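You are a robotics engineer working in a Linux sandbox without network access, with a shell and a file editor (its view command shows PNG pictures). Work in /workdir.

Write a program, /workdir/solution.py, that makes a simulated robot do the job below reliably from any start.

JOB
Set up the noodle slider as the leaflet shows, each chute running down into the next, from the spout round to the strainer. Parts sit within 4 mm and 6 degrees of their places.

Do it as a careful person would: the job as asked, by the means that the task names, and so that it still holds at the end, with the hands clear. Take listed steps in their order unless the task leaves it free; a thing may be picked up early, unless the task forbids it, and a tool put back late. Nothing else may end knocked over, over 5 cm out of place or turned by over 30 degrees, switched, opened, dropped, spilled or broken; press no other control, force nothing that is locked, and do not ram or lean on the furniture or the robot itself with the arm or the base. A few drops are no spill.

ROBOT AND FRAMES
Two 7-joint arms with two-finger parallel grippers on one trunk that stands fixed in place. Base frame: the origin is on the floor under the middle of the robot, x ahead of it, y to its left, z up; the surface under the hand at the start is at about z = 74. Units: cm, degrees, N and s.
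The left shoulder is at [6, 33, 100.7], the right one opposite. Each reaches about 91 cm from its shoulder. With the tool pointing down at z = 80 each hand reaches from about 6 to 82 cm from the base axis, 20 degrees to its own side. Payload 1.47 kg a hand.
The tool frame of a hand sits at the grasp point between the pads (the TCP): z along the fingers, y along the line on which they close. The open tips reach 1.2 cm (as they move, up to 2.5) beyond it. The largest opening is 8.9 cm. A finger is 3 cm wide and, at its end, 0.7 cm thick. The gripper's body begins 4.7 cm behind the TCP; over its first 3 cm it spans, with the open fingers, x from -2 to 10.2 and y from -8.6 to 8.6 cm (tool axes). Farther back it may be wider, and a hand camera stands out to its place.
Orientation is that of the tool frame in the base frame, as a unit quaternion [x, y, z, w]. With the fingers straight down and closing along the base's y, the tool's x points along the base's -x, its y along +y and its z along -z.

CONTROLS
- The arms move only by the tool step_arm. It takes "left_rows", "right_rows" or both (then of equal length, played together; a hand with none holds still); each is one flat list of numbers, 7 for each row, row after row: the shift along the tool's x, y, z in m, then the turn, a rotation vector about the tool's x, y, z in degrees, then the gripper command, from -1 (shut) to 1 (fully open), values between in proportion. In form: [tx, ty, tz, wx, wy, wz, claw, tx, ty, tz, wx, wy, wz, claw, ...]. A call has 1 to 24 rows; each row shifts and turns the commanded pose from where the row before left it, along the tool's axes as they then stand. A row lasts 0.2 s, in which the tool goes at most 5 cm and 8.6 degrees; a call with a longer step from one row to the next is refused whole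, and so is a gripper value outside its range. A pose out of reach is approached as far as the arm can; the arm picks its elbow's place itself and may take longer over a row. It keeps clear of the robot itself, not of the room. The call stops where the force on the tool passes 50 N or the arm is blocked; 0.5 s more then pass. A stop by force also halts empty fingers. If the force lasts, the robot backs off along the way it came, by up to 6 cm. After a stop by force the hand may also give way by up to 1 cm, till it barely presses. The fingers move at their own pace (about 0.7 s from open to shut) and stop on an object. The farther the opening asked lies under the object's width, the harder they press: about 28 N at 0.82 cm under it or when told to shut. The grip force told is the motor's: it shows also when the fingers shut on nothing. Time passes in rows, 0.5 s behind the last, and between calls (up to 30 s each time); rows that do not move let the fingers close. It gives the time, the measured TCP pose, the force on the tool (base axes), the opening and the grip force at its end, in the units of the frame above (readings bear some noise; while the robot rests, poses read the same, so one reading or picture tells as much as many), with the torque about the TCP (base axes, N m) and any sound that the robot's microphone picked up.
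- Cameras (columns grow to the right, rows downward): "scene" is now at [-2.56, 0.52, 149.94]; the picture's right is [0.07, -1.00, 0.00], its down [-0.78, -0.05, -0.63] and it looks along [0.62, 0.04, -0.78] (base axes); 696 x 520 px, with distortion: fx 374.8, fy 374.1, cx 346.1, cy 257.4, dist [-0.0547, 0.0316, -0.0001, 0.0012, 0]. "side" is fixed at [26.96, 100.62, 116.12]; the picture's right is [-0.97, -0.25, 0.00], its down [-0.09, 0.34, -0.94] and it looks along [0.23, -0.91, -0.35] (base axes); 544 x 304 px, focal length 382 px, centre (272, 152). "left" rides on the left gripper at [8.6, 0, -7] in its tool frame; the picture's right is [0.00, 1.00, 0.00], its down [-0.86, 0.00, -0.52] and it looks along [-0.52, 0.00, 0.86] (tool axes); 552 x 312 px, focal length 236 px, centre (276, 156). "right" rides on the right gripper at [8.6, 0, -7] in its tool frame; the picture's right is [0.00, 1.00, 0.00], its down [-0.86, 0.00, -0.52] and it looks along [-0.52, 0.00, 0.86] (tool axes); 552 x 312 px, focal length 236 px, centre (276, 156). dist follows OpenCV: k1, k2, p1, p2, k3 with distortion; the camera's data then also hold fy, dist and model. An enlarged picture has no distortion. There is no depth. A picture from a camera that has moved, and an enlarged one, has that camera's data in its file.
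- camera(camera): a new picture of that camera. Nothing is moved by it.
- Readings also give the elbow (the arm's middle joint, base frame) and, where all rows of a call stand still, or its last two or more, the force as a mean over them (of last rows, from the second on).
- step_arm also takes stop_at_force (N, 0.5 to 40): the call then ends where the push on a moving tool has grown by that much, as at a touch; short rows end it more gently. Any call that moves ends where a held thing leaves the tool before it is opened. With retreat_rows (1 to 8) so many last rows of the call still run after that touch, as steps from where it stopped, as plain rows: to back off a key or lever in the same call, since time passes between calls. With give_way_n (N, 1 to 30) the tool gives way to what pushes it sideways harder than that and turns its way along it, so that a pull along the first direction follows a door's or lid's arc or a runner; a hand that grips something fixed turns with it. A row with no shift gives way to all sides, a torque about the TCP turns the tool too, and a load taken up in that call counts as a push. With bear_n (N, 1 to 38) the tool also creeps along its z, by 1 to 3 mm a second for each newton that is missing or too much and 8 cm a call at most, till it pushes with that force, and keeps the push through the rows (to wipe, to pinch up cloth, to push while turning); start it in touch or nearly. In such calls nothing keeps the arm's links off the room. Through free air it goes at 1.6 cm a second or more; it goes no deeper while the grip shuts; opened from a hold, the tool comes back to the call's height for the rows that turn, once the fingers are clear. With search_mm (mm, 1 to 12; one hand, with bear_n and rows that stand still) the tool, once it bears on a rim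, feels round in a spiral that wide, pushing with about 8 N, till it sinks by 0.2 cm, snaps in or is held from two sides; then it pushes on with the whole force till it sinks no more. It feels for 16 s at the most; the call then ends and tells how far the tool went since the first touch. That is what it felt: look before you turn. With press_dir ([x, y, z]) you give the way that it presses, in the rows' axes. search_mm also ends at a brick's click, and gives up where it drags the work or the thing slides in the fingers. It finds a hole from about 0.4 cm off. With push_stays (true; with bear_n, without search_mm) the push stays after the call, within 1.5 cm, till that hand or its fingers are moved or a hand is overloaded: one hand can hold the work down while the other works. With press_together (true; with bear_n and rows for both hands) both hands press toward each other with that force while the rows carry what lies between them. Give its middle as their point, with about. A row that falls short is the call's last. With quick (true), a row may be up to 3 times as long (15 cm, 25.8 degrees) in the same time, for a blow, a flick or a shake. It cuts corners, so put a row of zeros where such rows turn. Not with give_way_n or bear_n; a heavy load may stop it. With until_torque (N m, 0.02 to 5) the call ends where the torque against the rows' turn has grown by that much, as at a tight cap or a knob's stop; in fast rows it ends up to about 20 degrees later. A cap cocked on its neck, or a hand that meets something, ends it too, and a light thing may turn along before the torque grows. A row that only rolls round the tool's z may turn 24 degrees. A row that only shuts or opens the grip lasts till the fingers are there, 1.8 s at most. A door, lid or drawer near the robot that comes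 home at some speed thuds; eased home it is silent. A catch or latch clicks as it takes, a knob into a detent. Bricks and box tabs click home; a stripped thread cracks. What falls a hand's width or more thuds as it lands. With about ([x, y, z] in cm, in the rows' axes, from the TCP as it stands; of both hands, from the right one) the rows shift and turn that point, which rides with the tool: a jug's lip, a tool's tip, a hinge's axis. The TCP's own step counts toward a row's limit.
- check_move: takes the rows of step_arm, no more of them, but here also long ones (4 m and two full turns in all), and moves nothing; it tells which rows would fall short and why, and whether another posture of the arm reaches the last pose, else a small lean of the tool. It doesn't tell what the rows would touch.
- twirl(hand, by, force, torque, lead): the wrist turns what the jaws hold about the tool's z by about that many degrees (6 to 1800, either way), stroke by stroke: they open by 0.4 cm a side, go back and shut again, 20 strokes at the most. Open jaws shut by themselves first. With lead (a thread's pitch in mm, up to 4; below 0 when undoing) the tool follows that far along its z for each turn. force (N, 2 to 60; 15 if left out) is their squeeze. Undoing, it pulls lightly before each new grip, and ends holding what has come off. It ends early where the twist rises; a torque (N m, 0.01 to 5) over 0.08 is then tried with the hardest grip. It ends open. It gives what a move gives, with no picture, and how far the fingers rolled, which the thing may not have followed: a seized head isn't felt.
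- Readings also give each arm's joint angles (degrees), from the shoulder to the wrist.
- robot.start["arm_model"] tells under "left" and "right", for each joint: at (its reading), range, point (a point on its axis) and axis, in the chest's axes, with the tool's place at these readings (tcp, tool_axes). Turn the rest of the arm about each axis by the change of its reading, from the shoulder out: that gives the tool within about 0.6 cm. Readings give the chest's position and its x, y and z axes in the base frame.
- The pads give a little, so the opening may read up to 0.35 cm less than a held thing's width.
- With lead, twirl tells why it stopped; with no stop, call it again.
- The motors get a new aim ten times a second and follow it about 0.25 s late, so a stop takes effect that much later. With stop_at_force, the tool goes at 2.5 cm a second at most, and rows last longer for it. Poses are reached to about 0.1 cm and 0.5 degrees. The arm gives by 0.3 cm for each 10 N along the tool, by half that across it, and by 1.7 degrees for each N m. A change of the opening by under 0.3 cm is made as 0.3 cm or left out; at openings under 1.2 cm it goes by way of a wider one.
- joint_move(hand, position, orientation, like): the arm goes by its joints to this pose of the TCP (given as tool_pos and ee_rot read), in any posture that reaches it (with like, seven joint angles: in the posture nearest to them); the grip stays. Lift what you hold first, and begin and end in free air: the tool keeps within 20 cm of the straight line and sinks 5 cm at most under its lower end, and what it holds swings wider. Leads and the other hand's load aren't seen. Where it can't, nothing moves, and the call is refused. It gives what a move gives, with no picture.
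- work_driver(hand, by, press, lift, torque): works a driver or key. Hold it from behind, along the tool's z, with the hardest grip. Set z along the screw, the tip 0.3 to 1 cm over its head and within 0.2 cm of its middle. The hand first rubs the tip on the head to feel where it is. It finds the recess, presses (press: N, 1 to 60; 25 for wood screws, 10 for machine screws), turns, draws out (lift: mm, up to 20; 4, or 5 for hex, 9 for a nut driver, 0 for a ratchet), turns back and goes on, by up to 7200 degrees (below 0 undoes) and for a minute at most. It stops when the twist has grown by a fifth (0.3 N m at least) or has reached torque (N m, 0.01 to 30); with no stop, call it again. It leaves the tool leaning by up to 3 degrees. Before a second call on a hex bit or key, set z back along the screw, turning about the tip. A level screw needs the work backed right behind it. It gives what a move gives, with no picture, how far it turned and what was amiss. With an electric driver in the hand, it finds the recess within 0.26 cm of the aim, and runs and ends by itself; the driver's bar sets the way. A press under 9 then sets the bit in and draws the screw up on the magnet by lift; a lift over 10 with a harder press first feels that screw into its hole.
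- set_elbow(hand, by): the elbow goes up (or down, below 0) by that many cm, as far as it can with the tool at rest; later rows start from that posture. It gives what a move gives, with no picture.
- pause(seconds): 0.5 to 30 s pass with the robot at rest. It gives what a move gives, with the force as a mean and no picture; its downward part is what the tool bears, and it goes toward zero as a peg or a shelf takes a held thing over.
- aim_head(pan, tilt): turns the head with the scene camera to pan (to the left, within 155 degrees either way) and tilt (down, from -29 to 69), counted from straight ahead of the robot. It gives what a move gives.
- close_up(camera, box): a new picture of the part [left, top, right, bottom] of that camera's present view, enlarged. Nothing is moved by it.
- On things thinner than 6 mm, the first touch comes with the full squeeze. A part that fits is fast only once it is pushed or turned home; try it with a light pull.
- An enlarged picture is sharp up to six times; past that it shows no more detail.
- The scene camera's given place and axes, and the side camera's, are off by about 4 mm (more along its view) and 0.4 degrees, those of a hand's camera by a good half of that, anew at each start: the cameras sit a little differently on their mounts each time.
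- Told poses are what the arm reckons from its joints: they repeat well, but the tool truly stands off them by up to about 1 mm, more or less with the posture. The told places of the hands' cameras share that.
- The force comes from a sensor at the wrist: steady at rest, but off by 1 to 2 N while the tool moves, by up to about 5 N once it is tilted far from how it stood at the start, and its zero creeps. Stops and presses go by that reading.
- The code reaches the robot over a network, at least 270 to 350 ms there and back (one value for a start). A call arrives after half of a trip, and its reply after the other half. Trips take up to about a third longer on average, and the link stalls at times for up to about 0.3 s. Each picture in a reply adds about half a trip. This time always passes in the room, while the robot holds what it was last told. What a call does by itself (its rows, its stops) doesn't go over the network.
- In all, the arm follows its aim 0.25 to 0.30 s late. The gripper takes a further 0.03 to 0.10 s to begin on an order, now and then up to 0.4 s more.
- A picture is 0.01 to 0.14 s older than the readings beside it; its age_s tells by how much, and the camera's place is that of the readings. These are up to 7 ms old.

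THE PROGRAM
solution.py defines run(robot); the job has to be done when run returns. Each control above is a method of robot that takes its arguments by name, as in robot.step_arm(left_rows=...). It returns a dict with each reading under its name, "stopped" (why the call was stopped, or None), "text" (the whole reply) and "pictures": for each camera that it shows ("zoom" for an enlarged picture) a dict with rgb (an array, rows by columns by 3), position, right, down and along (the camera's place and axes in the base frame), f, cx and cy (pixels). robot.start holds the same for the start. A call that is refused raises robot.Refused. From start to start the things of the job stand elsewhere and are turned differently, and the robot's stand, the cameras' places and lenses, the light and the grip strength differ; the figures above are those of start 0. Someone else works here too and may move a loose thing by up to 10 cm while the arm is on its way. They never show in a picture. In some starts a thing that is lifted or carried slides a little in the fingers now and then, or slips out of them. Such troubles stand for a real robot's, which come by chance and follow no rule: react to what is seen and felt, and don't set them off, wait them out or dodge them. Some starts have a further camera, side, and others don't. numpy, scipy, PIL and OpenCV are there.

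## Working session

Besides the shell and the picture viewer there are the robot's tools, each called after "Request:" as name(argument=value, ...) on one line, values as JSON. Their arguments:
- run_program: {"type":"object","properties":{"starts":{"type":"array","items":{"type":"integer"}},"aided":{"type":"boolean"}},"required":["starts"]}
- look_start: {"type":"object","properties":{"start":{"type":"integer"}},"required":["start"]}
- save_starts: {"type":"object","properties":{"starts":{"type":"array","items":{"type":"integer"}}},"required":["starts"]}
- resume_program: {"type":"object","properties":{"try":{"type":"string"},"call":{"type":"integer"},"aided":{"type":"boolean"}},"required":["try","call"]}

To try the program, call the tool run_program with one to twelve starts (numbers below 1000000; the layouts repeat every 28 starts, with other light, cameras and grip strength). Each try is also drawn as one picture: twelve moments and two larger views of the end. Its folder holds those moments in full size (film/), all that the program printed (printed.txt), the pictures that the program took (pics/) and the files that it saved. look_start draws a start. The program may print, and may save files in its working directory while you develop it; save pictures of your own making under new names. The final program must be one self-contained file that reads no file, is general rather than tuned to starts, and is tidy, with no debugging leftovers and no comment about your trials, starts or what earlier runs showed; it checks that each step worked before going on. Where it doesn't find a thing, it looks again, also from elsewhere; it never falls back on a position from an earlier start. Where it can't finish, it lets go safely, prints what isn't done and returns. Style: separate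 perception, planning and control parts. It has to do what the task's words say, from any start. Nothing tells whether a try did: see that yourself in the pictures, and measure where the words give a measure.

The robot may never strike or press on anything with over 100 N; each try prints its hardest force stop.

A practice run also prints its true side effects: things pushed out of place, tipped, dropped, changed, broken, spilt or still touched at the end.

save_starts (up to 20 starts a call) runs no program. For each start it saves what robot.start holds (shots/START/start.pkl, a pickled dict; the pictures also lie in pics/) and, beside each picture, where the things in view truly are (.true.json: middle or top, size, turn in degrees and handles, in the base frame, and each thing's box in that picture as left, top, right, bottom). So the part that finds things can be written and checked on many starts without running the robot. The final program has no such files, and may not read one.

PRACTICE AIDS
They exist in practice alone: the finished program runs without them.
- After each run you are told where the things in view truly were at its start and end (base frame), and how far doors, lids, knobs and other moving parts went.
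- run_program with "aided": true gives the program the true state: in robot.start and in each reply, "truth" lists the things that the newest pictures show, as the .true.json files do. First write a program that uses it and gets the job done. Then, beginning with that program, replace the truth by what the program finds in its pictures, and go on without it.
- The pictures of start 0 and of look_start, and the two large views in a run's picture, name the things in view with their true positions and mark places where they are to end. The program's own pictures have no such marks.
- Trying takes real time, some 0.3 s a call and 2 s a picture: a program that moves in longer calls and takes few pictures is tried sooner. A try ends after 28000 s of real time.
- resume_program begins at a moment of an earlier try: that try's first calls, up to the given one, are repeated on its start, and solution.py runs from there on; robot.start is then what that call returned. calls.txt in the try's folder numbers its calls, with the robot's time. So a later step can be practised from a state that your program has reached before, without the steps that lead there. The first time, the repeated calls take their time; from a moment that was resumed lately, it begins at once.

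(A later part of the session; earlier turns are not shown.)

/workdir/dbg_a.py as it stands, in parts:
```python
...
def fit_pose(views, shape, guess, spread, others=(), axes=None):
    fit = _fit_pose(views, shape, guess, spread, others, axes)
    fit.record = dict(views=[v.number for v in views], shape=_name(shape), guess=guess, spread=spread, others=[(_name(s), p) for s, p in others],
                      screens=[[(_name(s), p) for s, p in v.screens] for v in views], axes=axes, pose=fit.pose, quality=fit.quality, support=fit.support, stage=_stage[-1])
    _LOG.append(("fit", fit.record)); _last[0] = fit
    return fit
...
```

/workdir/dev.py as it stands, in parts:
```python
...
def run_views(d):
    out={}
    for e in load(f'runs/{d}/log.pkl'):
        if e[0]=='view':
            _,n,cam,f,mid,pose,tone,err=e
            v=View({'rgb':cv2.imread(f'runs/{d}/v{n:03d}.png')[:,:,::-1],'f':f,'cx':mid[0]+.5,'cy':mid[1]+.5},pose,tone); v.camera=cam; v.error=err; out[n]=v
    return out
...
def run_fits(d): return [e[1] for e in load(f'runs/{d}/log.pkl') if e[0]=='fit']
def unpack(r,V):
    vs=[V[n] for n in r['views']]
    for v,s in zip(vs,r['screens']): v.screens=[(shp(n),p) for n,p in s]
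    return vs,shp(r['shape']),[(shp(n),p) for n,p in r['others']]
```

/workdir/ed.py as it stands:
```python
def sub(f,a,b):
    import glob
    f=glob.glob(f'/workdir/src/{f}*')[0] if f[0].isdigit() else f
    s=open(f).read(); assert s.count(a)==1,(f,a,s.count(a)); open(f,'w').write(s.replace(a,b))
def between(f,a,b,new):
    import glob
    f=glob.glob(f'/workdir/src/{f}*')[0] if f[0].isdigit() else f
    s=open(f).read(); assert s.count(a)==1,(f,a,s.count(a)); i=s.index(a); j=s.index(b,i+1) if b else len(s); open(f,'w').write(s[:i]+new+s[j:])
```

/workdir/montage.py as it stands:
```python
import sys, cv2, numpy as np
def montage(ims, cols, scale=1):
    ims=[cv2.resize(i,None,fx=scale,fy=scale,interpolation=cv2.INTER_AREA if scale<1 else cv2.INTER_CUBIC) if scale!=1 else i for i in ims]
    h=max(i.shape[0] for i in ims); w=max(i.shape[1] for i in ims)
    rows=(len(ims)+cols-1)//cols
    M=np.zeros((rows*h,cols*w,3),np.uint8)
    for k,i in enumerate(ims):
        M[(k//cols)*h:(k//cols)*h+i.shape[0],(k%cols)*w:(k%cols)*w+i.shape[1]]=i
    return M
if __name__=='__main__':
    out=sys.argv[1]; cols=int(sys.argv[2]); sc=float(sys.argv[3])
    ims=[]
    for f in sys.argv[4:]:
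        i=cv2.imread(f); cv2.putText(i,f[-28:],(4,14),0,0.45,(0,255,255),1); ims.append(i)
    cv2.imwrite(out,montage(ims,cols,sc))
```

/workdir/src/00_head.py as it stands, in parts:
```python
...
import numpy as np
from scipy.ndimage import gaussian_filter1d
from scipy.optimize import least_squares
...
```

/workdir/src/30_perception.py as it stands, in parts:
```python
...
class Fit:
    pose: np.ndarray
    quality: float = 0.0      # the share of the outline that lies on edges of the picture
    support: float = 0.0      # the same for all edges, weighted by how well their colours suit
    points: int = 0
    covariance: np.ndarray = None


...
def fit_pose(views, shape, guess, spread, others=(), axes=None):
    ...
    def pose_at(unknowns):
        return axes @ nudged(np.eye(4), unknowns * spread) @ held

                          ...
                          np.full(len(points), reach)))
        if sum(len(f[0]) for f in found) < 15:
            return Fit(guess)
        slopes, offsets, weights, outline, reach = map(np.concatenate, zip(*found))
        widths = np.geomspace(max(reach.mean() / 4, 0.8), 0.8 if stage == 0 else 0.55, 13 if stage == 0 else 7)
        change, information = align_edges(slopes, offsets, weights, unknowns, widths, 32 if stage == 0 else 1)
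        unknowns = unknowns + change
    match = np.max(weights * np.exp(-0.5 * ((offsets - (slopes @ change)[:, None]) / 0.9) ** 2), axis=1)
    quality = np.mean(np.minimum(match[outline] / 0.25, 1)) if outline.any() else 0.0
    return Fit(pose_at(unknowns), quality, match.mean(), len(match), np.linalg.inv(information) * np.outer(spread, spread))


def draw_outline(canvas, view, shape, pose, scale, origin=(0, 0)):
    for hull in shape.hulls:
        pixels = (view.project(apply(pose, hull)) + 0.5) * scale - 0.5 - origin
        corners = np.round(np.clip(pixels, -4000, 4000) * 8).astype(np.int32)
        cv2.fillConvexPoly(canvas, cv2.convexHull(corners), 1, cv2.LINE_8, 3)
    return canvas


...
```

```bash
cd /workdir && python - <<'E'
from ed import *
sub('30','''    support: float = 0.0      # the same for all edges, weighted by how well their colours suit
    points: int = 0
''','''    support: float = 0.0      # the same for all edges, weighted by how well their colours suit
    firmness: float = 0.0     # the same share in the direction of shift that is confirmed least
''')
between('30','    quality = np.mean(np.minimum(match[outline]','\n\ndef draw_outline','''    if outline.sum() < 10:
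        return Fit(guess)
    good, shifts = np.minimum(match[outline] / 0.25, 1), slopes[outline, :3] / spread[:3]
    firmness = eigvalsh(shifts.T * good @ shifts, shifts.T @ shifts + 1e-3 * np.eye(3))[0]
    return Fit(pose_at(unknowns), good.mean(), match.mean(), firmness, np.linalg.inv(information) * np.outer(spread, spread))
''')
sub('00','from scipy.ndimage','from scipy.linalg import eigvalsh\nfrom scipy.ndimage')
E
cat > t9.py <<'E'
from dev import *
import sys, collections
R=collections.defaultdict(list)
for s in sys.argv[1:]:
    d=f'021_start{s}'; V=run_views(d)
    for r in run_fits(d):
        if r['stage']=='calibrate' or ('credit' not in r and r['stage']!='measure_seat'): continue
        if r['stage']=='update' and r['credit']<.5: continue
        vs,S,o=unpack(r,V); f=fit_pose(vs,S,r['guess'],r['spread'],o,r['axes'])
        R[r['stage'],r['shape']].append((round(f.firmness,2),round(f.quality,2),s,r['views'][0]))
for k in sorted(R): print(k,len(R[k]),'median %.2f'%np.median([x[0] for x in R[k]]),*['%.2f/%.2f(%s:%d)'%x for x in sorted(R[k])[:4]])
E
time python t9.py 2 3 4 5 6 7
```

```text
('measure', 'chute') 27 median 0.83 0.03/0.23(7:95) 0.07/0.62(7:85) 0.09/0.14(2:137) 0.13/0.64(7:87)
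('measure', 'cup') 20 median 0.71 0.03/0.10(3:19) 0.45/0.61(3:30) 0.59/0.72(7:25) 0.61/0.76(2:25)
('measure', 'p0') 18 median 0.66 0.41/0.57(6:47) 0.47/0.57(5:47) 0.50/0.69(6:42) 0.52/0.69(3:52)
('measure', 'p1') 14 median 0.56 0.32/0.47(5:74) 0.38/0.56(5:72) 0.42/0.51(2:79) 0.46/0.62(2:77)
('measure', 'p2') 17 median 0.56 0.43/0.56(2:75) 0.47/0.62(4:78) 0.48/0.63(6:70) 0.49/0.66(7:71)
('measure', 'p3') 18 median 0.53 0.40/0.52(6:50) 0.41/0.47(6:58) 0.47/0.55(2:63) 0.47/0.58(3:63)
('measure', 'pump') 22 median 0.96 0.44/0.47(5:40) 0.49/0.52(2:45) 0.54/0.57(7:41) 0.59/0.64(6:40)
('measure', 'riser') 3 median 0.83 0.74/0.93(6:136) 0.83/0.97(6:134) 0.87/0.95(6:144)
('measure', 'spout') 3 median 0.81 0.13/0.59(6:156) 0.81/0.97(6:146) 0.97/1.00(6:148)
('measure', 'strainer') 18 median 0.97 0.23/0.40(2:32) 0.35/0.53(3:37) 0.39/0.63(4:33) 0.41/0.65(7:32)
('measure_hold', 'chute') 20 median 0.70 0.03/0.45(7:93) 0.06/0.43(7:91) 0.51/0.77(2:135) 0.56/0.71(6:102)
('measure_hold', 'cup') 12 median 0.42 0.21/0.32(2:24) 0.21/0.38(6:23) 0.26/0.50(6:24) 0.39/0.53(4:24)
('measure_hold', 'p0') 12 median 0.46 0.19/0.36(4:54) 0.21/0.32(5:46) 0.32/0.44(5:45) 0.34/0.40(6:46)
('measure_hold', 'p1') 8 median 0.51 0.44/0.46(2:85) 0.45/0.58(6:78) 0.48/0.53(2:83) 0.50/0.52(4:88)
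('measure_hold', 'p2') 12 median 0.45 0.34/0.41(3:73) 0.41/0.45(2:73) 0.41/0.49(4:76) 0.41/0.50(5:68)
('measure_hold', 'p3') 12 median 0.43 0.39/0.41(6:56) 0.41/0.46(3:59) 0.43/0.47(2:61) 0.43/0.48(2:59)
('measure_hold', 'pump') 18 median 0.62 0.42/0.71(5:39) 0.48/0.75(7:39) 0.49/0.75(3:43) 0.49/0.75(3:44)
('measure_hold', 'riser') 2 median 0.79 0.75/0.81(6:142) 0.83/0.86(6:140)
('measure_hold', 'spout') 2 median 0.89 0.88/0.93(6:154) 0.89/0.96(6:152)
('measure_hold', 'strainer') 13 median 0.35 0.25/0.43(6:31) 0.31/0.61(2:30) 0.33/0.55(5:32) 0.33/0.57(7:31)
('measure_seat', 'base') 40 median 0.47 0.29/0.51(5:52) 0.34/0.43(6:52) 0.34/0.50(2:57) 0.34/0.58(7:77)
('measure_seat', 'p0') 3 median 0.55 0.51/0.59(6:88) 0.55/0.63(7:89) 0.56/0.58(2:93)
('measure_seat', 'p1') 2 median 0.55 0.51/0.56(2:105) 0.60/0.59(6:100)
('measure_seat', 'p2') 2 median 0.72 0.68/0.71(6:114) 0.75/0.80(2:119)
('measure_seat', 'p3') 2 median 0.57 0.51/0.55(2:131) 0.64/0.63(6:126)
('measure_seat', 'pump') 1 median 0.58 0.58/0.73(6:138)
('measure_seat', 'riser') 1 median 0.88 0.88/0.91(6:150)
('update', 'base') 24 median 0.93 0.81/0.89(7:97) 0.85/0.88(2:139) 0.85/0.88(2:143) 0.86/0.89(2:147)
('update', 'carton') 24 median 0.35 0.32/0.89(7:15) 0.32/0.90(2:15) 0.33/0.88(6:15) 0.33/0.89(3:15)
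('update', 'chute') 85 median 0.97 0.08/0.55(7:98) 0.25/0.65(7:98) 0.25/0.67(7:105) 0.28/0.67(7:101)
('update', 'cup') 13 median 0.91 0.83/0.91(2:2) 0.83/0.93(6:2) 0.89/0.93(2:15) 0.89/0.93(6:15)
('update', 'holder') 18 median 0.77 0.69/0.91(3:15) 0.70/0.83(2:15) 0.71/0.92(3:20) 0.75/0.84(4:15)
('update', 'leaflet') 24 median 0.98 0.87/0.93(3:1) 0.88/0.94(6:1) 0.90/0.95(5:1) 0.91/0.95(7:1)
('update', 'p0') 15 median 0.96 0.87/0.96(4:15) 0.88/0.95(4:36) 0.90/0.96(4:2) 0.90/0.97(2:15)
('update', 'p1') 15 median 0.91 0.86/0.93(4:36) 0.87/0.94(3:15) 0.89/0.94(3:20) 0.89/0.95(4:15)
('update', 'p2') 15 median 0.93 0.88/0.95(4:15) 0.89/0.96(4:36) 0.89/0.96(7:15) 0.90/0.96(3:15)
('update', 'p3') 21 median 0.92 0.15/0.61(7:2) 0.17/0.61(4:2) 0.18/0.62(6:2) 0.20/0.63(2:2)
('update', 'pump') 15 median 0.98 0.81/0.92(6:2) 0.86/0.94(6:15) 0.94/0.98(3:15) 0.95/0.98(3:20)
('update', 'riser') 24 median 0.99 0.92/0.98(3:15) 0.92/0.98(3:20) 0.92/0.99(4:92) 0.94/0.99(4:15)
('update', 'spout') 23 median 0.98 0.91/0.97(5:15) 0.95/0.98(7:2) 0.97/0.98(7:97) 0.97/0.99(3:15)
('update', 'strainer') 13 median 0.96 0.89/0.95(3:20) 0.92/0.96(3:15) 0.92/0.97(7:15) 0.93/0.97(5:15)
real	0m50.700s
user	1m21.415s
sys	0m2.462s
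```

```bash
cd /workdir && wc -l src/*.py && cat src/00_head.py src/10_geometry.py src/20_models.py
```

```text
   16 src/00_head.py
  161 src/10_geometry.py
  129 src/20_models.py
  110 src/25_parts.py
  277 src/30_perception.py
  115 src/35_eyes.py
  238 src/40_planning.py
  111 src/50_control.py
  305 src/60_job.py
 1462 total
"""Sets up the noodle slider as its leaflet shows.

Sections: geometry, part models, perception, planning, control, the job.
Lengths are in cm, angles in degrees, poses are 4 x 4 matrices in the base frame.
"""
import itertools
from dataclasses import dataclass, field
from functools import cache, cached_property

import cv2
import numpy as np
from scipy.linalg import eigvalsh
from scipy.ndimage import gaussian_filter1d
from scipy.optimize import least_squares
from scipy.spatial.transform import Rotation


# ------------------------------------------------------------------ geometry

X, Y, Z = np.eye(3)


def unit(v):
    v = np.asarray(v, float)
    return v / np.maximum(np.linalg.norm(v, axis=-1, keepdims=True), 1e-12)


def make_pose(position=(0, 0, 0), rotation=None):
    pose = np.eye(4)
    pose[:3, 3] = position
    if rotation is not None:
        pose[:3, :3] = rotation
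    return pose


def shift(x=0.0, y=0.0, z=0.0):
    return make_pose((x, y, z))


def turn(axis, degrees=1.0):
    """The pose that turns by the rotation vector axis * degrees."""
    return make_pose(rotation=cv2.Rodrigues(np.radians(degrees) * np.asarray(axis, float))[0])


def invert(pose):
    return make_pose(-pose[:3, :3].T @ pose[:3, 3], pose[:3, :3].T)


def apply(pose, points):
    return np.asarray(points, float) @ pose[:3, :3].T + pose[:3, 3]


def rotation_vector(pose):
    return np.degrees(Rotation.from_matrix(pose[:3, :3]).as_rotvec())


def angle_between(a, b):
    cosine = (np.sum(a[:3, :3] * b[:3, :3]) - 1) / 2
    return np.degrees(np.arccos(np.clip(cosine, -1, 1)))


def distance_between(a, b):
    return np.linalg.norm(a[:3, 3] - b[:3, 3])


def heading(vector):
    return np.degrees(np.arctan2(vector[1], vector[0]))


def tilt_of(pose):
    return np.degrees(np.arccos(np.clip(pose[2, 2], -1, 1)))


def wrap(degrees, period=360.0):
    return (degrees + period / 2) % period - period / 2


def nudged(pose, change, pivot=(0, 0, 0)):
    """The pose shifted by change[:3] and turned by change[3:] about its own point pivot."""
    centre = apply(pose, pivot)
    return shift(*(centre + change[:3])) @ turn(change[3:]) @ shift(*-centre) @ pose


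class Shape:
    """A triangle mesh with a colour on each face, made of closed pieces."""

    def __init__(self, pieces):
        corners, faces, colours, self.hulls = [], [], [], []
        for piece_corners, piece_faces, piece_colours in pieces:
            faces.append(piece_faces + sum(map(len, corners)))
            corners.append(piece_corners)
            colours += piece_colours
            self.hulls.append(piece_corners)
        self.corners, self.faces = np.vstack(corners), np.vstack(faces)
        self.colours = np.array(colours)
        a, b, c = self.corners[self.faces].transpose(1, 0, 2)
        self.normals = unit(np.cross(b - a, c - a))
        self.offsets = np.sum(self.normals * a, axis=1)
        self.low, self.high = self.corners.min(0), self.corners.max(0)
        self.centre = (self.low + self.high) / 2
        self.radius = np.linalg.norm(self.corners - self.centre, axis=1).max()
        self._find_edges()

    def _find_edges(self):
        owner = {(f[i], f[(i + 1) % 3]): k for k, f in enumerate(self.faces.tolist()) for i in range(3)}
        table = np.array([(a, b, k, owner[b, a]) for (a, b), k in owner.items() if a < b])
        bend = np.sum(self.normals[table[:, 2]] * self.normals[table[:, 3]], axis=1)
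        painted = self.colours[table[:, 2]] != self.colours[table[:, 3]]
        keep = (bend < 0.9995) | painted
        self.edges, self.edge_faces = table[keep, :2], table[keep, 2:]
        self.creases = ((bend < 0.75) | painted)[keep]

    @cached_property
    def cloud(self):
        """Points all over the surface, closer together on small shapes."""
        spacing = np.clip(self.radius / 22, 0.45, 1.5)
        points = []
        for triangle in self.corners[self.faces]:
            count = int(np.ptp(triangle, axis=0).max() / spacing * 1.5) + 1
            a, b = np.nonzero(np.add.outer(np.arange(count + 1), np.arange(count + 1)) <= count)
            points.append(np.column_stack([a, b, count - a - b]) / count @ triangle)
        points = np.vstack(points)
        points = points[np.argsort(-points[:, 2], kind="stable")]
        return points[np.unique(np.round(points / spacing), axis=0, return_index=True)[1]]

    @cached_property
    def boxes(self):
        return np.array([(hull.min(0), hull.max(0)) for hull in self.hulls])


def loft(rings, colours, closed=False):
    """A piece through a row of convex outlines; colours go by band and by side of the outline."""
    rings = np.asarray(rings, float)
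    count, sides = rings.shape[:2]
    bands = count if closed else count - 1
    paint = np.broadcast_to(colours, (bands, sides))
    faces, face_colours = [], []
    for k, i in itertools.product(range(bands), range(sides)):
        here, there, j = k * sides, (k + 1) % count * sides, (i + 1) % sides
        faces += [(here + i, here + j, there + j), (here + i, there + j, there + i)]
        face_colours += [paint[k, i]] * 2
    if not closed:
        last = (count - 1) * sides
        for i in range(1, sides - 1):
            faces += [(0, i + 1, i), (last, last + i, last + i + 1)]
            face_colours += [paint[0, 0], paint[-1, 0]]
    corners, faces = rings.reshape(-1, 3), np.array(faces)
    if np.linalg.det(corners[faces]).sum() < 0:
        faces = faces[:, ::-1]
    return corners, faces, face_colours


def circle(radius, z, sides=24):
    angles = np.arange(sides) * 2 * np.pi / sides
    return np.column_stack([radius * np.cos(angles), radius * np.sin(angles), np.full(sides, z)])


def rectangle(half_x, half_y, z):
    return np.array([[half_x, half_y, z], [-half_x, half_y, z], [-half_x, -half_y, z], [half_x, -half_y, z]])


def lathe(profile, colours, closed=False):
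    return loft([circle(r, z) for r, z in profile], np.reshape(colours, (-1, 1)), closed)


def squared(profile, colours, closed=False):
    return loft([rectangle(h, h, z) for h, z in profile], np.reshape(colours, (-1, 1)), closed)


def block(low, high, colour):
    (x0, y0, z0), (x1, y1, z1) = low, high
    return loft([[(x1, y1, z), (x0, y1, z), (x0, y0, z), (x1, y0, z)] for z in (z0, z1)], colour)


def moved(piece, pose):
    return apply(pose, piece[0]), piece[1], piece[2]


# --------------------------------------------------------------- part models

WOOD, BEECH, BLUE, GREEN, PALE, RED, YELLOW, GREY, WHITE, DARK, TEAL = range(11)

PEG_LENGTH = 1.3
PEG_HALF = 0.59
HOLE_HALF = 0.625
PLATE_TOP = 2.0
RIM_HEIGHT = 0.75
PILLAR_LENGTHS = (5.6, 10.1, 14.6, 19.1)
RISER_LENGTH = 20.6
PUMP_HEIGHT = 4.0
CHUTE_LEVEL = 3.86

# Places on the base, in its own frame: x along its long side, the tank towards -x and -y.
CUP_SEAT = shift(-10.6, 5.65, PLATE_TOP)
STRAINER_SEAT = shift(-3.1, -6.35, PLATE_TOP)
PUMP_SEAT = shift(-10.6, -6.35, PLATE_TOP)
PILLAR_HOLES = [shift(4.0, 0.65) @ turn(Z, 90 * k) @ shift(1.5, -7.0, PLATE_TOP) for k in range(4)]


def hole_mark(pose):
    return moved(squared([(HOLE_HALF, 0), (HOLE_HALF, 0.003)], DARK), pose)


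def socket(half, height, colour):
    return squared([(HOLE_HALF, 1.4), (HOLE_HALF, 0), (half, 0), (half, height)], colour)


def base_shape():
    floor, top = PLATE_TOP, RIM_HEIGHT
    ring = lathe([(2.6, 0), (2.6, top), (2.3, top), (2.3, 0)], WHITE, closed=True)
    frame = squared([(2.55, 0), (2.55, top), (2.25, top), (2.25, 0)], WHITE, closed=True)
    tank = loft([rectangle(7.8, 3.9, floor), rectangle(7.8, 3.9, 5.2), rectangle(7.5, 3.6, 5.2),
                 rectangle(7.5, 3.6, floor)], BLUE, closed=True)
    return Shape([block((-15, -10.65, 0), (15, 10.65, floor), BLUE), moved(tank, shift(-6.9, -6.35)),
                  moved(ring, CUP_SEAT), moved(ring, STRAINER_SEAT), moved(frame, PUMP_SEAT),
                  *map(hole_mark, PILLAR_HOLES)])


def rod_shape(length, radius, colour, nodes=0):
    """A round rod with a square peg on each end and, as a bamboo pillar, pale nodes."""
    profile, colours = [(radius, PEG_LENGTH)], []
    for k in range(nodes):
        z = PEG_LENGTH + (k + 0.5) * (length - 2 * PEG_LENGTH) / nodes
        profile += [(radius, z - 0.14), (radius + 0.05, z), (radius, z + 0.14)]
        colours += [colour, PALE, PALE]
    body = lathe(profile + [(radius, length - PEG_LENGTH)], colours + [colour])
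    peg = [(PEG_HALF - 0.14, 0), (PEG_HALF, 0.24), (PEG_HALF, PEG_LENGTH)]
    return Shape([body, squared(peg, colour), squared([(h, length - z) for h, z in peg], colour)])


def chute_shape():
    """Its socket stands on the origin; the trough runs down towards +x and is closed at -x."""
    end, inner, outer = 7.7, 1.8, 2.1

    def section(corners):
        return [[(x, r * np.cos(a), CHUTE_LEVEL - x / 8 - 0.975 * r * np.sin(a)) for x, r in corners]
                for a in np.linspace(0, np.pi, 15)]

    trough = loft(section([(-end, inner), (end, inner), (end, outer), (-end, outer)]), [PALE, GREEN, GREEN, GREEN])
    wall = loft(np.swapaxes(section([(-end, inner), (0.3 - end, inner)]), 0, 1), GREEN)
    return Shape([trough, wall, socket(1.19, 1.85, GREEN)])


def spout_shape():
    """Its socket stands on the origin and its nozzle at +x."""
    span, level = 7.6, 3.25
    quarter = np.linspace(0, 90, 5)
    rising = [shift(z=2.2)] + [shift(0.75, 0, level - 0.75) @ turn(Y, a) @ shift(-0.75) for a in quarter]
    falling = [shift(span - 1.1, 0, level - 1.1) @ turn(Y, 90 + a) @ shift(-1.1) for a in quarter]
    path = rising + falling + [shift(span, 0, 1.2) @ turn(Y, 180)]
    tube = loft([apply(pose, circle(0.71, 0, 16)) for pose in path], WHITE)
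    nozzle = moved(lathe([(0.91, 0), (0.91, 1.2)], WHITE), shift(span))
    shape = Shape([tube, nozzle, socket(1.11, 2.2, WHITE)])
    shape.hulls[:1] = [tube[0][:6 * 16], tube[0][5 * 16:7 * 16], tube[0][6 * 16:]]
    return shape


def bowl_shape(height, colour):
    """A cup or strainer: straight up to its waist, flaring from there to the rim, which is eased inside."""
    foot, waist, rim, wall = 2.24, 0.8, 2.8, 0.31
    eased = [(rim - wall + r, height - z) for r, z in ((0.02, 0), (0.005, 0.008), (-0.005, 0.024))]
    return Shape([lathe([(foot, 0), (foot, waist), (rim, height), *eased, (foot - wall, waist), (foot - wall, 0.33)], colour)])


def pump_shape():
    return Shape([squared([(2.2, 0), (2.2, PUMP_HEIGHT), (HOLE_HALF, PUMP_HEIGHT), (HOLE_HALF, 2.6)], GREY)])


def holder_shape():
    return Shape([block((-13, -3.6, 0), (13, 3.6, 2), BEECH),
                  *(hole_mark(shift(x, 0, 2)) for x in np.linspace(-10.8, 10.8, 5))])


def leaflet_shape():
    """A card that leans back on its stand; its lower edge lies along x, the stand at +y."""
    return Shape([loft([[(x, 0, 0), (x, 19.3, 0), (x, 14.9, 26.4)] for x in (-21, 21)], WHITE)])


def carton_shape():
    return Shape([block((-17, -11.5, 0), (17, 11.5, 9.5), TEAL)])


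def finger_reach(opening):
    """How far the finger tips lie beyond the TCP; they swing on a parallel linkage."""
    return np.sqrt(5.5 ** 2 - (opening / 2 - 0.9) ** 2) - 3.0


def finger_boxes(opening):
    """The fingers and their links as (low, high) corners in the tool frame."""
    tip, inner = finger_reach(opening), opening / 2
    one = np.array([[(-1.55, inner, tip - 4.0), (1.55, inner + 0.7, tip)],
                    [(-0.8, inner + 0.7, tip - 4.0), (0.8, inner + 1.4, tip - 0.85)],
                    [(-1.3, inner + 0.3, tip - 6.6), (1.3, inner + 2.6, tip - 4.0)],
                    [(-0.7, inner + 2.0, -8.5), (0.7, 5.0 + 0.42 * opening, tip - 5.2)]])
    return np.concatenate([one, np.sort(one * (1, -1, 1), axis=1)])


HAND_BOXES = np.array([[(-2.4, -5.4, -8.0), (2.6, 5.4, -4.5)], [(-3.6, -5.3, -15.0), (3.6, 5.3, -8.0)],
                       [(-5.7, -1.9, -12.2), (-3.0, 1.9, -7.8)], [(-3.8, -5.2, -18.0), (3.8, 5.2, -15.0)],
                       [(7.2, -1.5, -10.0), (11.0, 1.5, -6.0)], [(3.6, -0.7, -13.0), (8.0, 0.7, -8.6)]])


@cache
def finger_shape(opening):
    return Shape([block(low, high, DARK) for low, high in finger_boxes(opening)])
```

```bash
cd /workdir && cat src/25_parts.py src/30_perception.py
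```

```text
DOWN = make_pose(rotation=np.diag([-1.0, 1.0, -1.0]))
LEANS = (0, 12, -12, 24, -24, 36, -36, 48, -48)


@dataclass
class Grasp:
    pose: np.ndarray      # the tool in the part's frame
    width: float          # of the part between the pads
    cost: float

    @property
    def opening(self):
        return min(self.width + 2.4, 8.8)


def grasps_at(point, width, depth, headings, leans=LEANS):
    """Grasps from above whose finger tips pass the point by depth, leaning about the closing line."""
    back = shift(z=depth - finger_reach(width))
    return [Grasp(shift(*point) @ turn(Z, yaw) @ turn(Y, lean) @ DOWN @ back, width, abs(lean) / 24)
            for yaw in headings for lean in leans]


@dataclass(eq=False)
class Kind:
    shape: Shape
    turns: int = 1                                    # how often it repeats in a turn about its z
    headings: range = (0,)                            # the turns in which it is searched for
    lookalikes: tuple = (0,)                          # turns about its middle that look much the same
    grasps: list = field(default_factory=list)
    marks: list = field(default_factory=list)         # (point, radius): where its pose shows best
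    entry: float = PEG_LENGTH                         # how deep it goes into its seat

    def symmetries(self):
        return [turn(Z, 360 * k / self.turns) for k in range(self.turns)]

    def nearest(self, pose, other):
        """Of the poses that are the same as this one by symmetry, the nearest to the other."""
        return min((pose @ symmetry for symmetry in self.symmetries()), key=lambda same: angle_between(same, other))


def rod_kind(length, radius, colour, nodes=0):
    hold = min(1.3, (length - 2 * PEG_LENGTH) / 3)
    grasps = grasps_at((0, 0, length - PEG_LENGTH - hold), 2 * radius, hold, range(0, 360, 15))
    marks = [((0, 0, length - 1.5), 2.6), ((0, 0, 1.5), 2.6)] if length > 7 else [((0, 0, length / 2), 3.6)]
    return Kind(rod_shape(length, radius, colour, nodes), 4, (0,), (0, 30, 60), grasps, marks)


def bowl_kind(height, colour, hold):
    grasps = grasps_at((0, 0, height), 5.5, hold, range(0, 360, 15))
    return Kind(bowl_shape(height, colour), 24, (0,), (0,), grasps, [((0, 0, height / 2), 4.6)], RIM_HEIGHT)


BASE = Kind(base_shape(), 1, range(0, 360, 10), (0, 180))
HOLDER = Kind(holder_shape(), 2, range(0, 180, 10))
LEAFLET = Kind(leaflet_shape(), 1, range(-140, -39, 5))
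CARTON = Kind(carton_shape(), 2, range(0, 180, 10))
PILLARS = [rod_kind(length, 1.1, GREEN, k + 1) for k, length in enumerate(PILLAR_LENGTHS)]
RISER = rod_kind(RISER_LENGTH, 0.95, WHITE)
CUP = bowl_kind(5.42, RED, 1.6)
STRAINER = bowl_kind(3.02, YELLOW, 0.75)
PUMP = Kind(pump_shape(), 4, range(0, 90, 15), (0,), grasps_at((0, 0, PUMP_HEIGHT - 0.8), 4.4, 0.6, range(0, 360, 90)),
            [((0, 0, 2.5), 4.4)], RIM_HEIGHT)
CHUTE = Kind(chute_shape(), 1, range(0, 360, 15), (0, 180), grasps_at((0, 0, CHUTE_LEVEL), 4.2, 1.6, (0, 180)),
             [((-4.2, 0, 3.8), 4.6), ((4.2, 0, 2.8), 4.6)])
SPOUT = Kind(spout_shape(), 1, range(0, 360, 15), (0, 180), grasps_at((0, 0, 1.7), 2.22, 0.9, (0, 180)) +
             grasps_at((0, 0, 2.2), 2.22, 0.5, (0, 180), (24, -24, 36, -36)), [((0.6, 0, 2), 3.2), ((6.6, 0, 2), 3.2)])


@dataclass(eq=False)
class Thing:
    name: str
    kind: Kind
    pose: np.ndarray = None
    step: "Step" = None           # the step by which it is mounted

    @property
    def body(self):
        return self.kind.shape, self.pose

    @property
    def centre(self):
        return apply(self.pose, self.kind.shape.centre)


@dataclass(eq=False)
class Step:
    name: str
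    kind: Kind
    seat: np.ndarray              # the part's place on its carrier
    carrier: "Step" = None        # None stands for the base

    @property
    def place(self):
        """The part's place on the base."""
        return self.seat if self.carrier is None else self.carrier.place @ self.seat


def leaflet_steps():
    """Cup, strainer and pump, the pillars, the chutes from the lowest up, the riser, the spout."""
    sunk = shift(z=-PEG_LENGTH)
    pump = Step("pump", PUMP, PUMP_SEAT)
    pillars = [Step(f"{size} pillar", kind, hole @ sunk)
               for size, kind, hole in zip(("shortest", "short", "tall", "tallest"), PILLARS, PILLAR_HOLES)]
    chutes = [Step(f"chute on the {pillar.name}", CHUTE, shift(z=length) @ sunk @ turn(Z, 180), pillar)
              for pillar, length in zip(pillars, PILLAR_LENGTHS)]
    riser = Step("riser pipe", RISER, shift(z=PUMP_HEIGHT) @ sunk, pump)
    return [Step("dipping cup", CUP, CUP_SEAT), Step("strainer", STRAINER, STRAINER_SEAT), pump,
            pillars[0], *pillars[:0:-1], *chutes, riser, Step("spout", SPOUT, shift(z=RISER_LENGTH) @ sunk, riser)]

# ---------------------------------------------------------------- perception

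# A tone is log(red / green), log(blue / green) and log brightness; these count from the table's.
TABLE_TONE = np.array([0.26, -0.36, 4.35])
PALETTE = [(WOOD, 0.0, 0.0, 0.0), (WOOD, -0.12, 0.16, 0.25), (BEECH, -0.08, -0.02, 0.48),
           (BLUE, -0.49, 0.43, 0.5), (GREEN, -0.55, -0.40, -0.25), (PALE, -0.26, -0.04, 0.45),
           (RED, 0.70, 0.12, -0.95), (YELLOW, -0.02, -0.60, -0.1), (GREY, -0.26, 0.32, -0.1),
           (WHITE, -0.23, 0.26, 0.6), (DARK, -0.18, 0.24, -1.15), (TEAL, -1.25, 0.30, -0.25)]
NOTHING = -1


def tone_of(rgb):
    logs = np.log(np.maximum(rgb, 0) + 8)
    return np.stack([logs[..., 0] - logs[..., 1], logs[..., 2] - logs[..., 1], logs.mean(-1)], -1)


def table_tone(rgb, expected):
    """The table's tone in a picture, or the expected one where little of the table shows."""
    tones = tone_of(rgb[::4, ::4].astype(np.float32)).reshape(-1, 3)
    found = np.array(expected, float)
    for width in (0.16, 0.1):
        alike = np.linalg.norm(tones[:, :2] - found[:2], axis=1) < width
        if alike.mean() < 0.08:
            return np.array(expected, float)
        found = np.median(tones[alike], axis=0)
    return found


def camera_pose(picture):
    axes = np.column_stack([picture["right"], picture["down"], picture["along"]])
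    left, _, right = np.linalg.svd(axes)
    return make_pose(picture["position"], left @ right)


class View:
    """A picture without distortion, the pose of its camera and the table's tone in it."""

    def __init__(self, picture, pose, tone):
        self.rgb = np.asarray(picture["rgb"], np.float32)
        self.focal, self.middle = picture["f"], np.array([picture["cx"], picture["cy"]]) - 0.5
        self.size = np.array(self.rgb.shape[1::-1])
        self.pose, self.tone = pose, tone
        self.screens = []         # (shape, pose) of what stood in the way in this view alone

    def pixels(self, local):
        return self.middle + self.focal * local[..., :2] / np.maximum(local[..., 2:], 0.5)

    def project(self, points):
        return self.pixels(apply(invert(self.pose), points))

    def rays(self, pixels):
        flat = (np.asarray(pixels, float) - self.middle) / self.focal
        return np.concatenate([flat, np.ones_like(flat[..., :1])], -1)

    def on_level(self, pixels, z):
        """Where the rays through these pixels meet the level plane at z."""
        ways = self.rays(pixels) @ self.pose[:3, :3].T
        return self.pose[:3, 3] + ways * (z - self.pose[2, 3]) / np.minimum(ways[..., 2:], -1e-3)

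    def shows(self, pixels, border=3):
        return np.all((pixels >= border) & (pixels <= self.size - 1 - border), axis=-1)

    def likeness(self, rgb, spread=0.08, shade=0.5):
        """How like each colour of the palette these pixel values are, from 0 to 1."""
        tones = tone_of(rgb)
        width = spread ** 2 + (2.2 * np.exp(-tones[..., 2])) ** 2
        tones = tones - self.tone.astype(np.float32)
        result = np.zeros((TEAL + 1,) + width.shape, np.float32)
        for colour, red, blue, light in PALETTE:
            off = ((tones[..., 0] - red) ** 2 + (tones[..., 1] - blue) ** 2)
            off = off / (width + 0.06 * (red ** 2 + blue ** 2) * (colour in (GREEN, RED, YELLOW, TEAL)))
            result[colour] = np.maximum(result[colour], np.exp(-0.5 * (off + ((tones[..., 2] - light) / shade) ** 2)))
        return result

    def chance(self, colours, scale):
        """For each pixel of the scaled picture, the chance that it has one of these colours."""
        small = cv2.resize(self.rgb, None, fx=scale, fy=scale, interpolation=cv2.INTER_AREA)
        likeness = self.likeness(small)
        return likeness[list(colours)].sum(0) / (likeness.sum(0) + 1e-3)

    def print_chance(self, scale):
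        """The same for printed paper, which is white with fine dark lines all over."""
        grey, white = self.rgb.mean(2), cv2.blur(self.chance([WHITE], 1.0), (5, 5))
        lines = cv2.morphologyEx(grey, cv2.MORPH_BLACKHAT, np.ones((5, 5))) > 0.15 * (grey + 20)
        chance = np.minimum(cv2.blur(lines.astype(np.float32), (9, 9)) / 0.15, 1) * np.minimum(white / 0.4, 1)
        return cv2.resize(chance, None, fx=scale, fy=scale, interpolation=cv2.INTER_AREA)


def cast_rays(rays, bodies):
    """Depth and colour of what each ray meets first; bodies are (shape, pose in the camera's frame)."""
    nearness, colours = np.zeros(len(rays)), np.full(len(rays), NOTHING)
    ways = unit(rays)
    for shape, pose in bodies:
        centre = apply(pose, shape.centre)
        near = np.nonzero(centre @ centre - np.maximum(ways @ centre, 0) ** 2 < shape.radius ** 2)[0]
        if not len(near):
            continue
        facing = np.nonzero(shape.normals @ invert(pose)[:3, 3] > shape.offsets + 1e-4)[0]
        triangles = apply(pose, shape.corners)[shape.faces[facing]].transpose(0, 2, 1)
        solid = np.abs(np.linalg.det(triangles)) > 1e-9
        if not solid.any():
            continue
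        inverses = np.linalg.inv(triangles[solid]).astype(np.float32)
        a, b, c = (rays[near].astype(np.float32) @ inverses[:, k].T for k in range(3))
        hits = (a + b + c) * (np.minimum(np.minimum(a, b), c) >= -1e-6)
        first = hits.argmax(1)
        found = hits[np.arange(len(near)), first]
        closer = found > nearness[near]
        nearness[near[closer]] = found[closer]
        colours[near[closer]] = shape.colours[facing[solid][first[closer]]]
    return 1 / np.maximum(nearness, 1e-6), colours


def visible_edges(view, shape, pose, others, most=450):
    """Points on the shape's edges in view, their normals in the picture and the colours on both sides."""
    to_camera = invert(view.pose)
    local = to_camera @ pose
    front = (shape.normals @ invert(local)[:3, 3] > shape.offsets)[shape.edge_faces]
    edges = shape.edges[(front[:, 0] != front[:, 1]) | (shape.creases & front.any(1))]
    ends = apply(local, shape.corners)[edges]
    ahead = ends[..., 2].min(1) > 1
    edges, ends = edges[ahead], ends[ahead]
    spans = np.diff(view.pixels(ends), axis=1)[:, 0]
    lengths = np.linalg.norm(spans, axis=1)
    marks = np.concatenate([[0], np.cumsum(lengths)])
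    at = np.arange(1.5, marks[-1], 3.0)
    k = np.searchsorted(marks, at) - 1
    share = (at - marks[k]) / lengths[k]
    share = (share * ends[k, 0, 2] / (share * ends[k, 0, 2] + (1 - share) * ends[k, 1, 2]))[:, None]
    points = shape.corners[edges[k, 0]] * (1 - share) + shape.corners[edges[k, 1]] * share
    keep = np.nonzero(view.shows(view.pixels(apply(local, points))))[0]
    keep = keep[::1 + len(keep) // (2 * most)]
    points, normals = points[keep], unit(spans[k[keep]])[:, ::-1] * (-1, 1)
    seen = apply(local, points)
    pixels = view.pixels(seen)
    rays = view.rays(np.concatenate([pixels, pixels - 1.7 * normals, pixels + 1.7 * normals]))
    depths, colours = cast_rays(rays, [(shape, local)] + [(s, to_camera @ p) for s, p in (*others, *view.screens)])
    free = depths[:len(seen)] > seen[:, 2] - 0.06
    return points[free], normals[free], colours.reshape(3, -1)[1:, free]


def edge_candidates(view, pixels, normals, sides, reach, count=4):
    """Offsets along each normal at which the picture has an edge, and how well each suits the colours."""
    half = int(reach) + 4
    steps = np.arange(-half, half + 0.25, 0.5)
    profile = 0
    for aside in (-1.2, 0, 1.2):
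        grid = pixels[:, None] + steps[:, None] * normals[:, None] + aside * normals[:, None, ::-1] * (1, -1)
        grid = grid.astype(np.float32)
        profile += cv2.remap(view.rgb, grid[..., 0], grid[..., 1], cv2.INTER_CUBIC, None, cv2.BORDER_REPLICATE) / 3
    slope = 2 * np.linalg.norm(gaussian_filter1d(profile, 1.4, axis=1, order=1), axis=2)
    peaks = (slope >= np.roll(slope, 1, 1)) & (slope > np.roll(slope, -1, 1)) & (np.abs(steps) <= reach)
    contrast = (slope / (profile.mean(2) + 30)) ** 2
    likeness = view.likeness(gaussian_filter1d(profile, 1.0, axis=1), spread=0.13, shade=0.9)
    rows = np.arange(len(pixels))
    weights = peaks * contrast / (contrast + 0.035 ** 2)
    for own, other, lag in ((sides[0], sides[1], 4), (sides[1], sides[0], -4)):
        suits = np.where((own == NOTHING)[:, None], 1 - 0.75 * likeness[other, rows], 0.15 + 0.85 * likeness[own, rows])
        weights = weights * np.roll(suits, lag, 1)
    best = np.clip(np.argsort(-weights, axis=1)[:, :count], 1, len(steps) - 2)
    before, top, after = (slope[rows[:, None], best + d] for d in (-1, 0, 1))
    fraction = np.clip(0.5 * (before - after) / np.minimum(before - 2 * top + after, -1e-6), -0.5, 0.5)
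    return steps[best] + 0.5 * fraction, weights[rows[:, None], best]


@dataclass
class Fit:
    pose: np.ndarray
    quality: float = 0.0      # the share of the outline that lies on edges of the picture
    support: float = 0.0      # the same for all edges, weighted by how well their colours suit
    firmness: float = 0.0     # the same share in the direction of shift that is confirmed least
    covariance: np.ndarray = None


def align_edges(slopes, offsets, weights, start, widths, tries):
    """The change of the unknowns (each with a unit prior) that brings most points onto candidates."""
    size = len(start)
    spread = np.random.default_rng(0).normal(size=(tries, size)) * np.linspace(0, 1.2, tries)[:, None]
    changes, products = spread, np.einsum("mi,mj->mij", slopes, slopes).reshape(len(slopes), -1)
    trust = min(0.25, 60 / len(slopes))
    for number, width in enumerate(widths):
        misses = offsets - (changes @ slopes.T)[..., None]
        pull = weights * np.exp(-0.5 * np.minimum((misses / width) ** 2, 40))
        total = pull.sum(2) + 0.06
        if number and number % 3 == 0 and len(changes) > 4:
            scores = trust * np.log(total).sum(1) - 0.5 * np.sum((start + changes) ** 2, axis=1)
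            keep = np.argsort(-scores)[:max(4, len(changes) // 2)]
            changes, pull, total = changes[keep], pull[keep], total[keep]
        pull *= (trust / width ** 2 / total)[..., None]
        information = (pull.sum(2) @ products).reshape(-1, size, size) + np.eye(size)
        changes = np.linalg.solve(information, ((pull * offsets).sum(2) @ slopes - start)[..., None])[..., 0]
    best = np.argmax(trust * np.log(total).sum(1) - 0.5 * np.sum((start + changes) ** 2, axis=1))
    return changes[best], information[best]


def fit_pose(views, shape, guess, spread, others=(), axes=None):
    """Fits the shape's edges to the views. spread says how far the guess may be off along and
    about the axes of a frame, by default level ones through the shape's centre."""
    axes = shift(*apply(guess, shape.centre)) if axes is None else axes
    spread, held = np.asarray(spread, float), invert(axes) @ guess

    def pose_at(unknowns):
        return axes @ nudged(np.eye(4), unknowns * spread) @ held

    unknowns = np.zeros(6)
    for stage, limit in enumerate((45, 7, 3)):
        pose, found = pose_at(unknowns), []
        for view in views:
            points, normals, sides = visible_edges(view, shape, pose, others)
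            if len(points) < 3:
                continue
            pixels = view.project(apply(pose, points))
            slopes = np.stack([np.sum((view.project(apply(pose_at(unknowns + step), points)) - pixels) * normals, 1)
                               for step in 0.01 * np.eye(6)], 1) * 100
            reach = np.clip(2.2 * np.percentile(np.linalg.norm(slopes, axis=1), 80), 3, limit)
            found.append((slopes, *edge_candidates(view, pixels, normals, sides, reach), sides[0] != sides[1],
                          np.full(len(points), reach)))
        if sum(len(f[0]) for f in found) < 15:
            return Fit(guess)
        slopes, offsets, weights, outline, reach = map(np.concatenate, zip(*found))
        widths = np.geomspace(max(reach.mean() / 4, 0.8), 0.8 if stage == 0 else 0.55, 13 if stage == 0 else 7)
        change, information = align_edges(slopes, offsets, weights, unknowns, widths, 32 if stage == 0 else 1)
        unknowns = unknowns + change
    match = np.max(weights * np.exp(-0.5 * ((offsets - (slopes @ change)[:, None]) / 0.9) ** 2), axis=1)
    if outline.sum() < 10:
        return Fit(guess)
    good, shifts = np.minimum(match[outline] / 0.25, 1), slopes[outline, :3] / spread[:3]
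    firmness = eigvalsh(shifts.T * good @ shifts, shifts.T @ shifts + 1e-3 * np.eye(3))[0]
    return Fit(pose_at(unknowns), good.mean(), match.mean(), firmness, np.linalg.inv(information) * np.outer(spread, spread))


def draw_outline(canvas, view, shape, pose, scale, origin=(0, 0)):
    for hull in shape.hulls:
        pixels = (view.project(apply(pose, hull)) + 0.5) * scale - 0.5 - origin
        corners = np.round(np.clip(pixels, -4000, 4000) * 8).astype(np.int32)
        cv2.fillConvexPoly(canvas, cv2.convexHull(corners), 1, cv2.LINE_8, 3)
    return canvas


def match_outline(view, kind, attitudes, level, region, explained):
    """Places where the shape, standing on the level in one of the attitudes, covers a patch of its
    own colours. Gives (score, pose), best first; region(point) says where it may stand."""
    shape, tile, margin = kind.shape, 24, 100
    distance = np.linalg.norm(view.on_level(view.size / 2, level) - view.pose[:3, 3])
    scale = min(1.0, distance / view.focal / max(0.16, shape.radius / 30))
    chance = view.print_chance(scale) if kind is LEAFLET else view.chance(set(shape.colours) - {DARK}, scale)
    hidden = np.zeros(chance.shape, np.uint8)
    for other, pose in explained:
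        draw_outline(hidden, view, other, pose, scale)
    hidden = cv2.dilate(hidden, np.ones((2, 2))) > 0
    evidence = np.pad(chance * ~hidden, margin)
    chance = np.pad(np.where(hidden, np.float32(0.4), chance), margin, constant_values=0.4)
    found = []
    for top, left in itertools.product(range(0, hidden.shape[0], tile), range(0, hidden.shape[1], tile)):
        middle = (np.array([left, top]) + tile / 2 + 0.5) / scale - 0.5
        if evidence[top + margin - 3:top + margin + tile + 3, left + margin - 3:left + margin + tile + 3].sum() < 15:
            continue
        for attitude in attitudes:
            centre = apply(attitude, shape.centre)
            point = view.on_level(middle, level + centre[2])
            depth = apply(invert(view.pose), point)[2]
            half = int(1.25 * shape.radius * view.focal * scale / max(depth, 1)) + 5
            if half > margin - tile or not region(point):
                continue
            origin = np.array([left, top]) + tile // 2 - half
            inside = draw_outline(np.zeros((2 * half + 1,) * 2, np.uint8), view, shape,
                                  shift(*(point - centre)) @ attitude, scale, origin)
            band = cv2.dilate(inside, np.ones((7, 7))) - inside
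            template = (inside / max(inside.sum(), 1) - 0.8 * band / max(band.sum(), 1)).astype(np.float32)
            window = chance[top + margin - half:, left + margin - half:][:tile + 2 * half, :tile + 2 * half]
            _, score, _, (x, y) = cv2.minMaxLoc(cv2.matchTemplate(window, template, cv2.TM_CCORR))
            if score > 0.25:
                point = view.on_level((np.array([left + x, top + y]) + 0.5) / scale - 0.5, level + centre[2])
                found.append((score, shift(*(point - centre)) @ attitude))
    return sorted(found, key=lambda item: -item[0])
```

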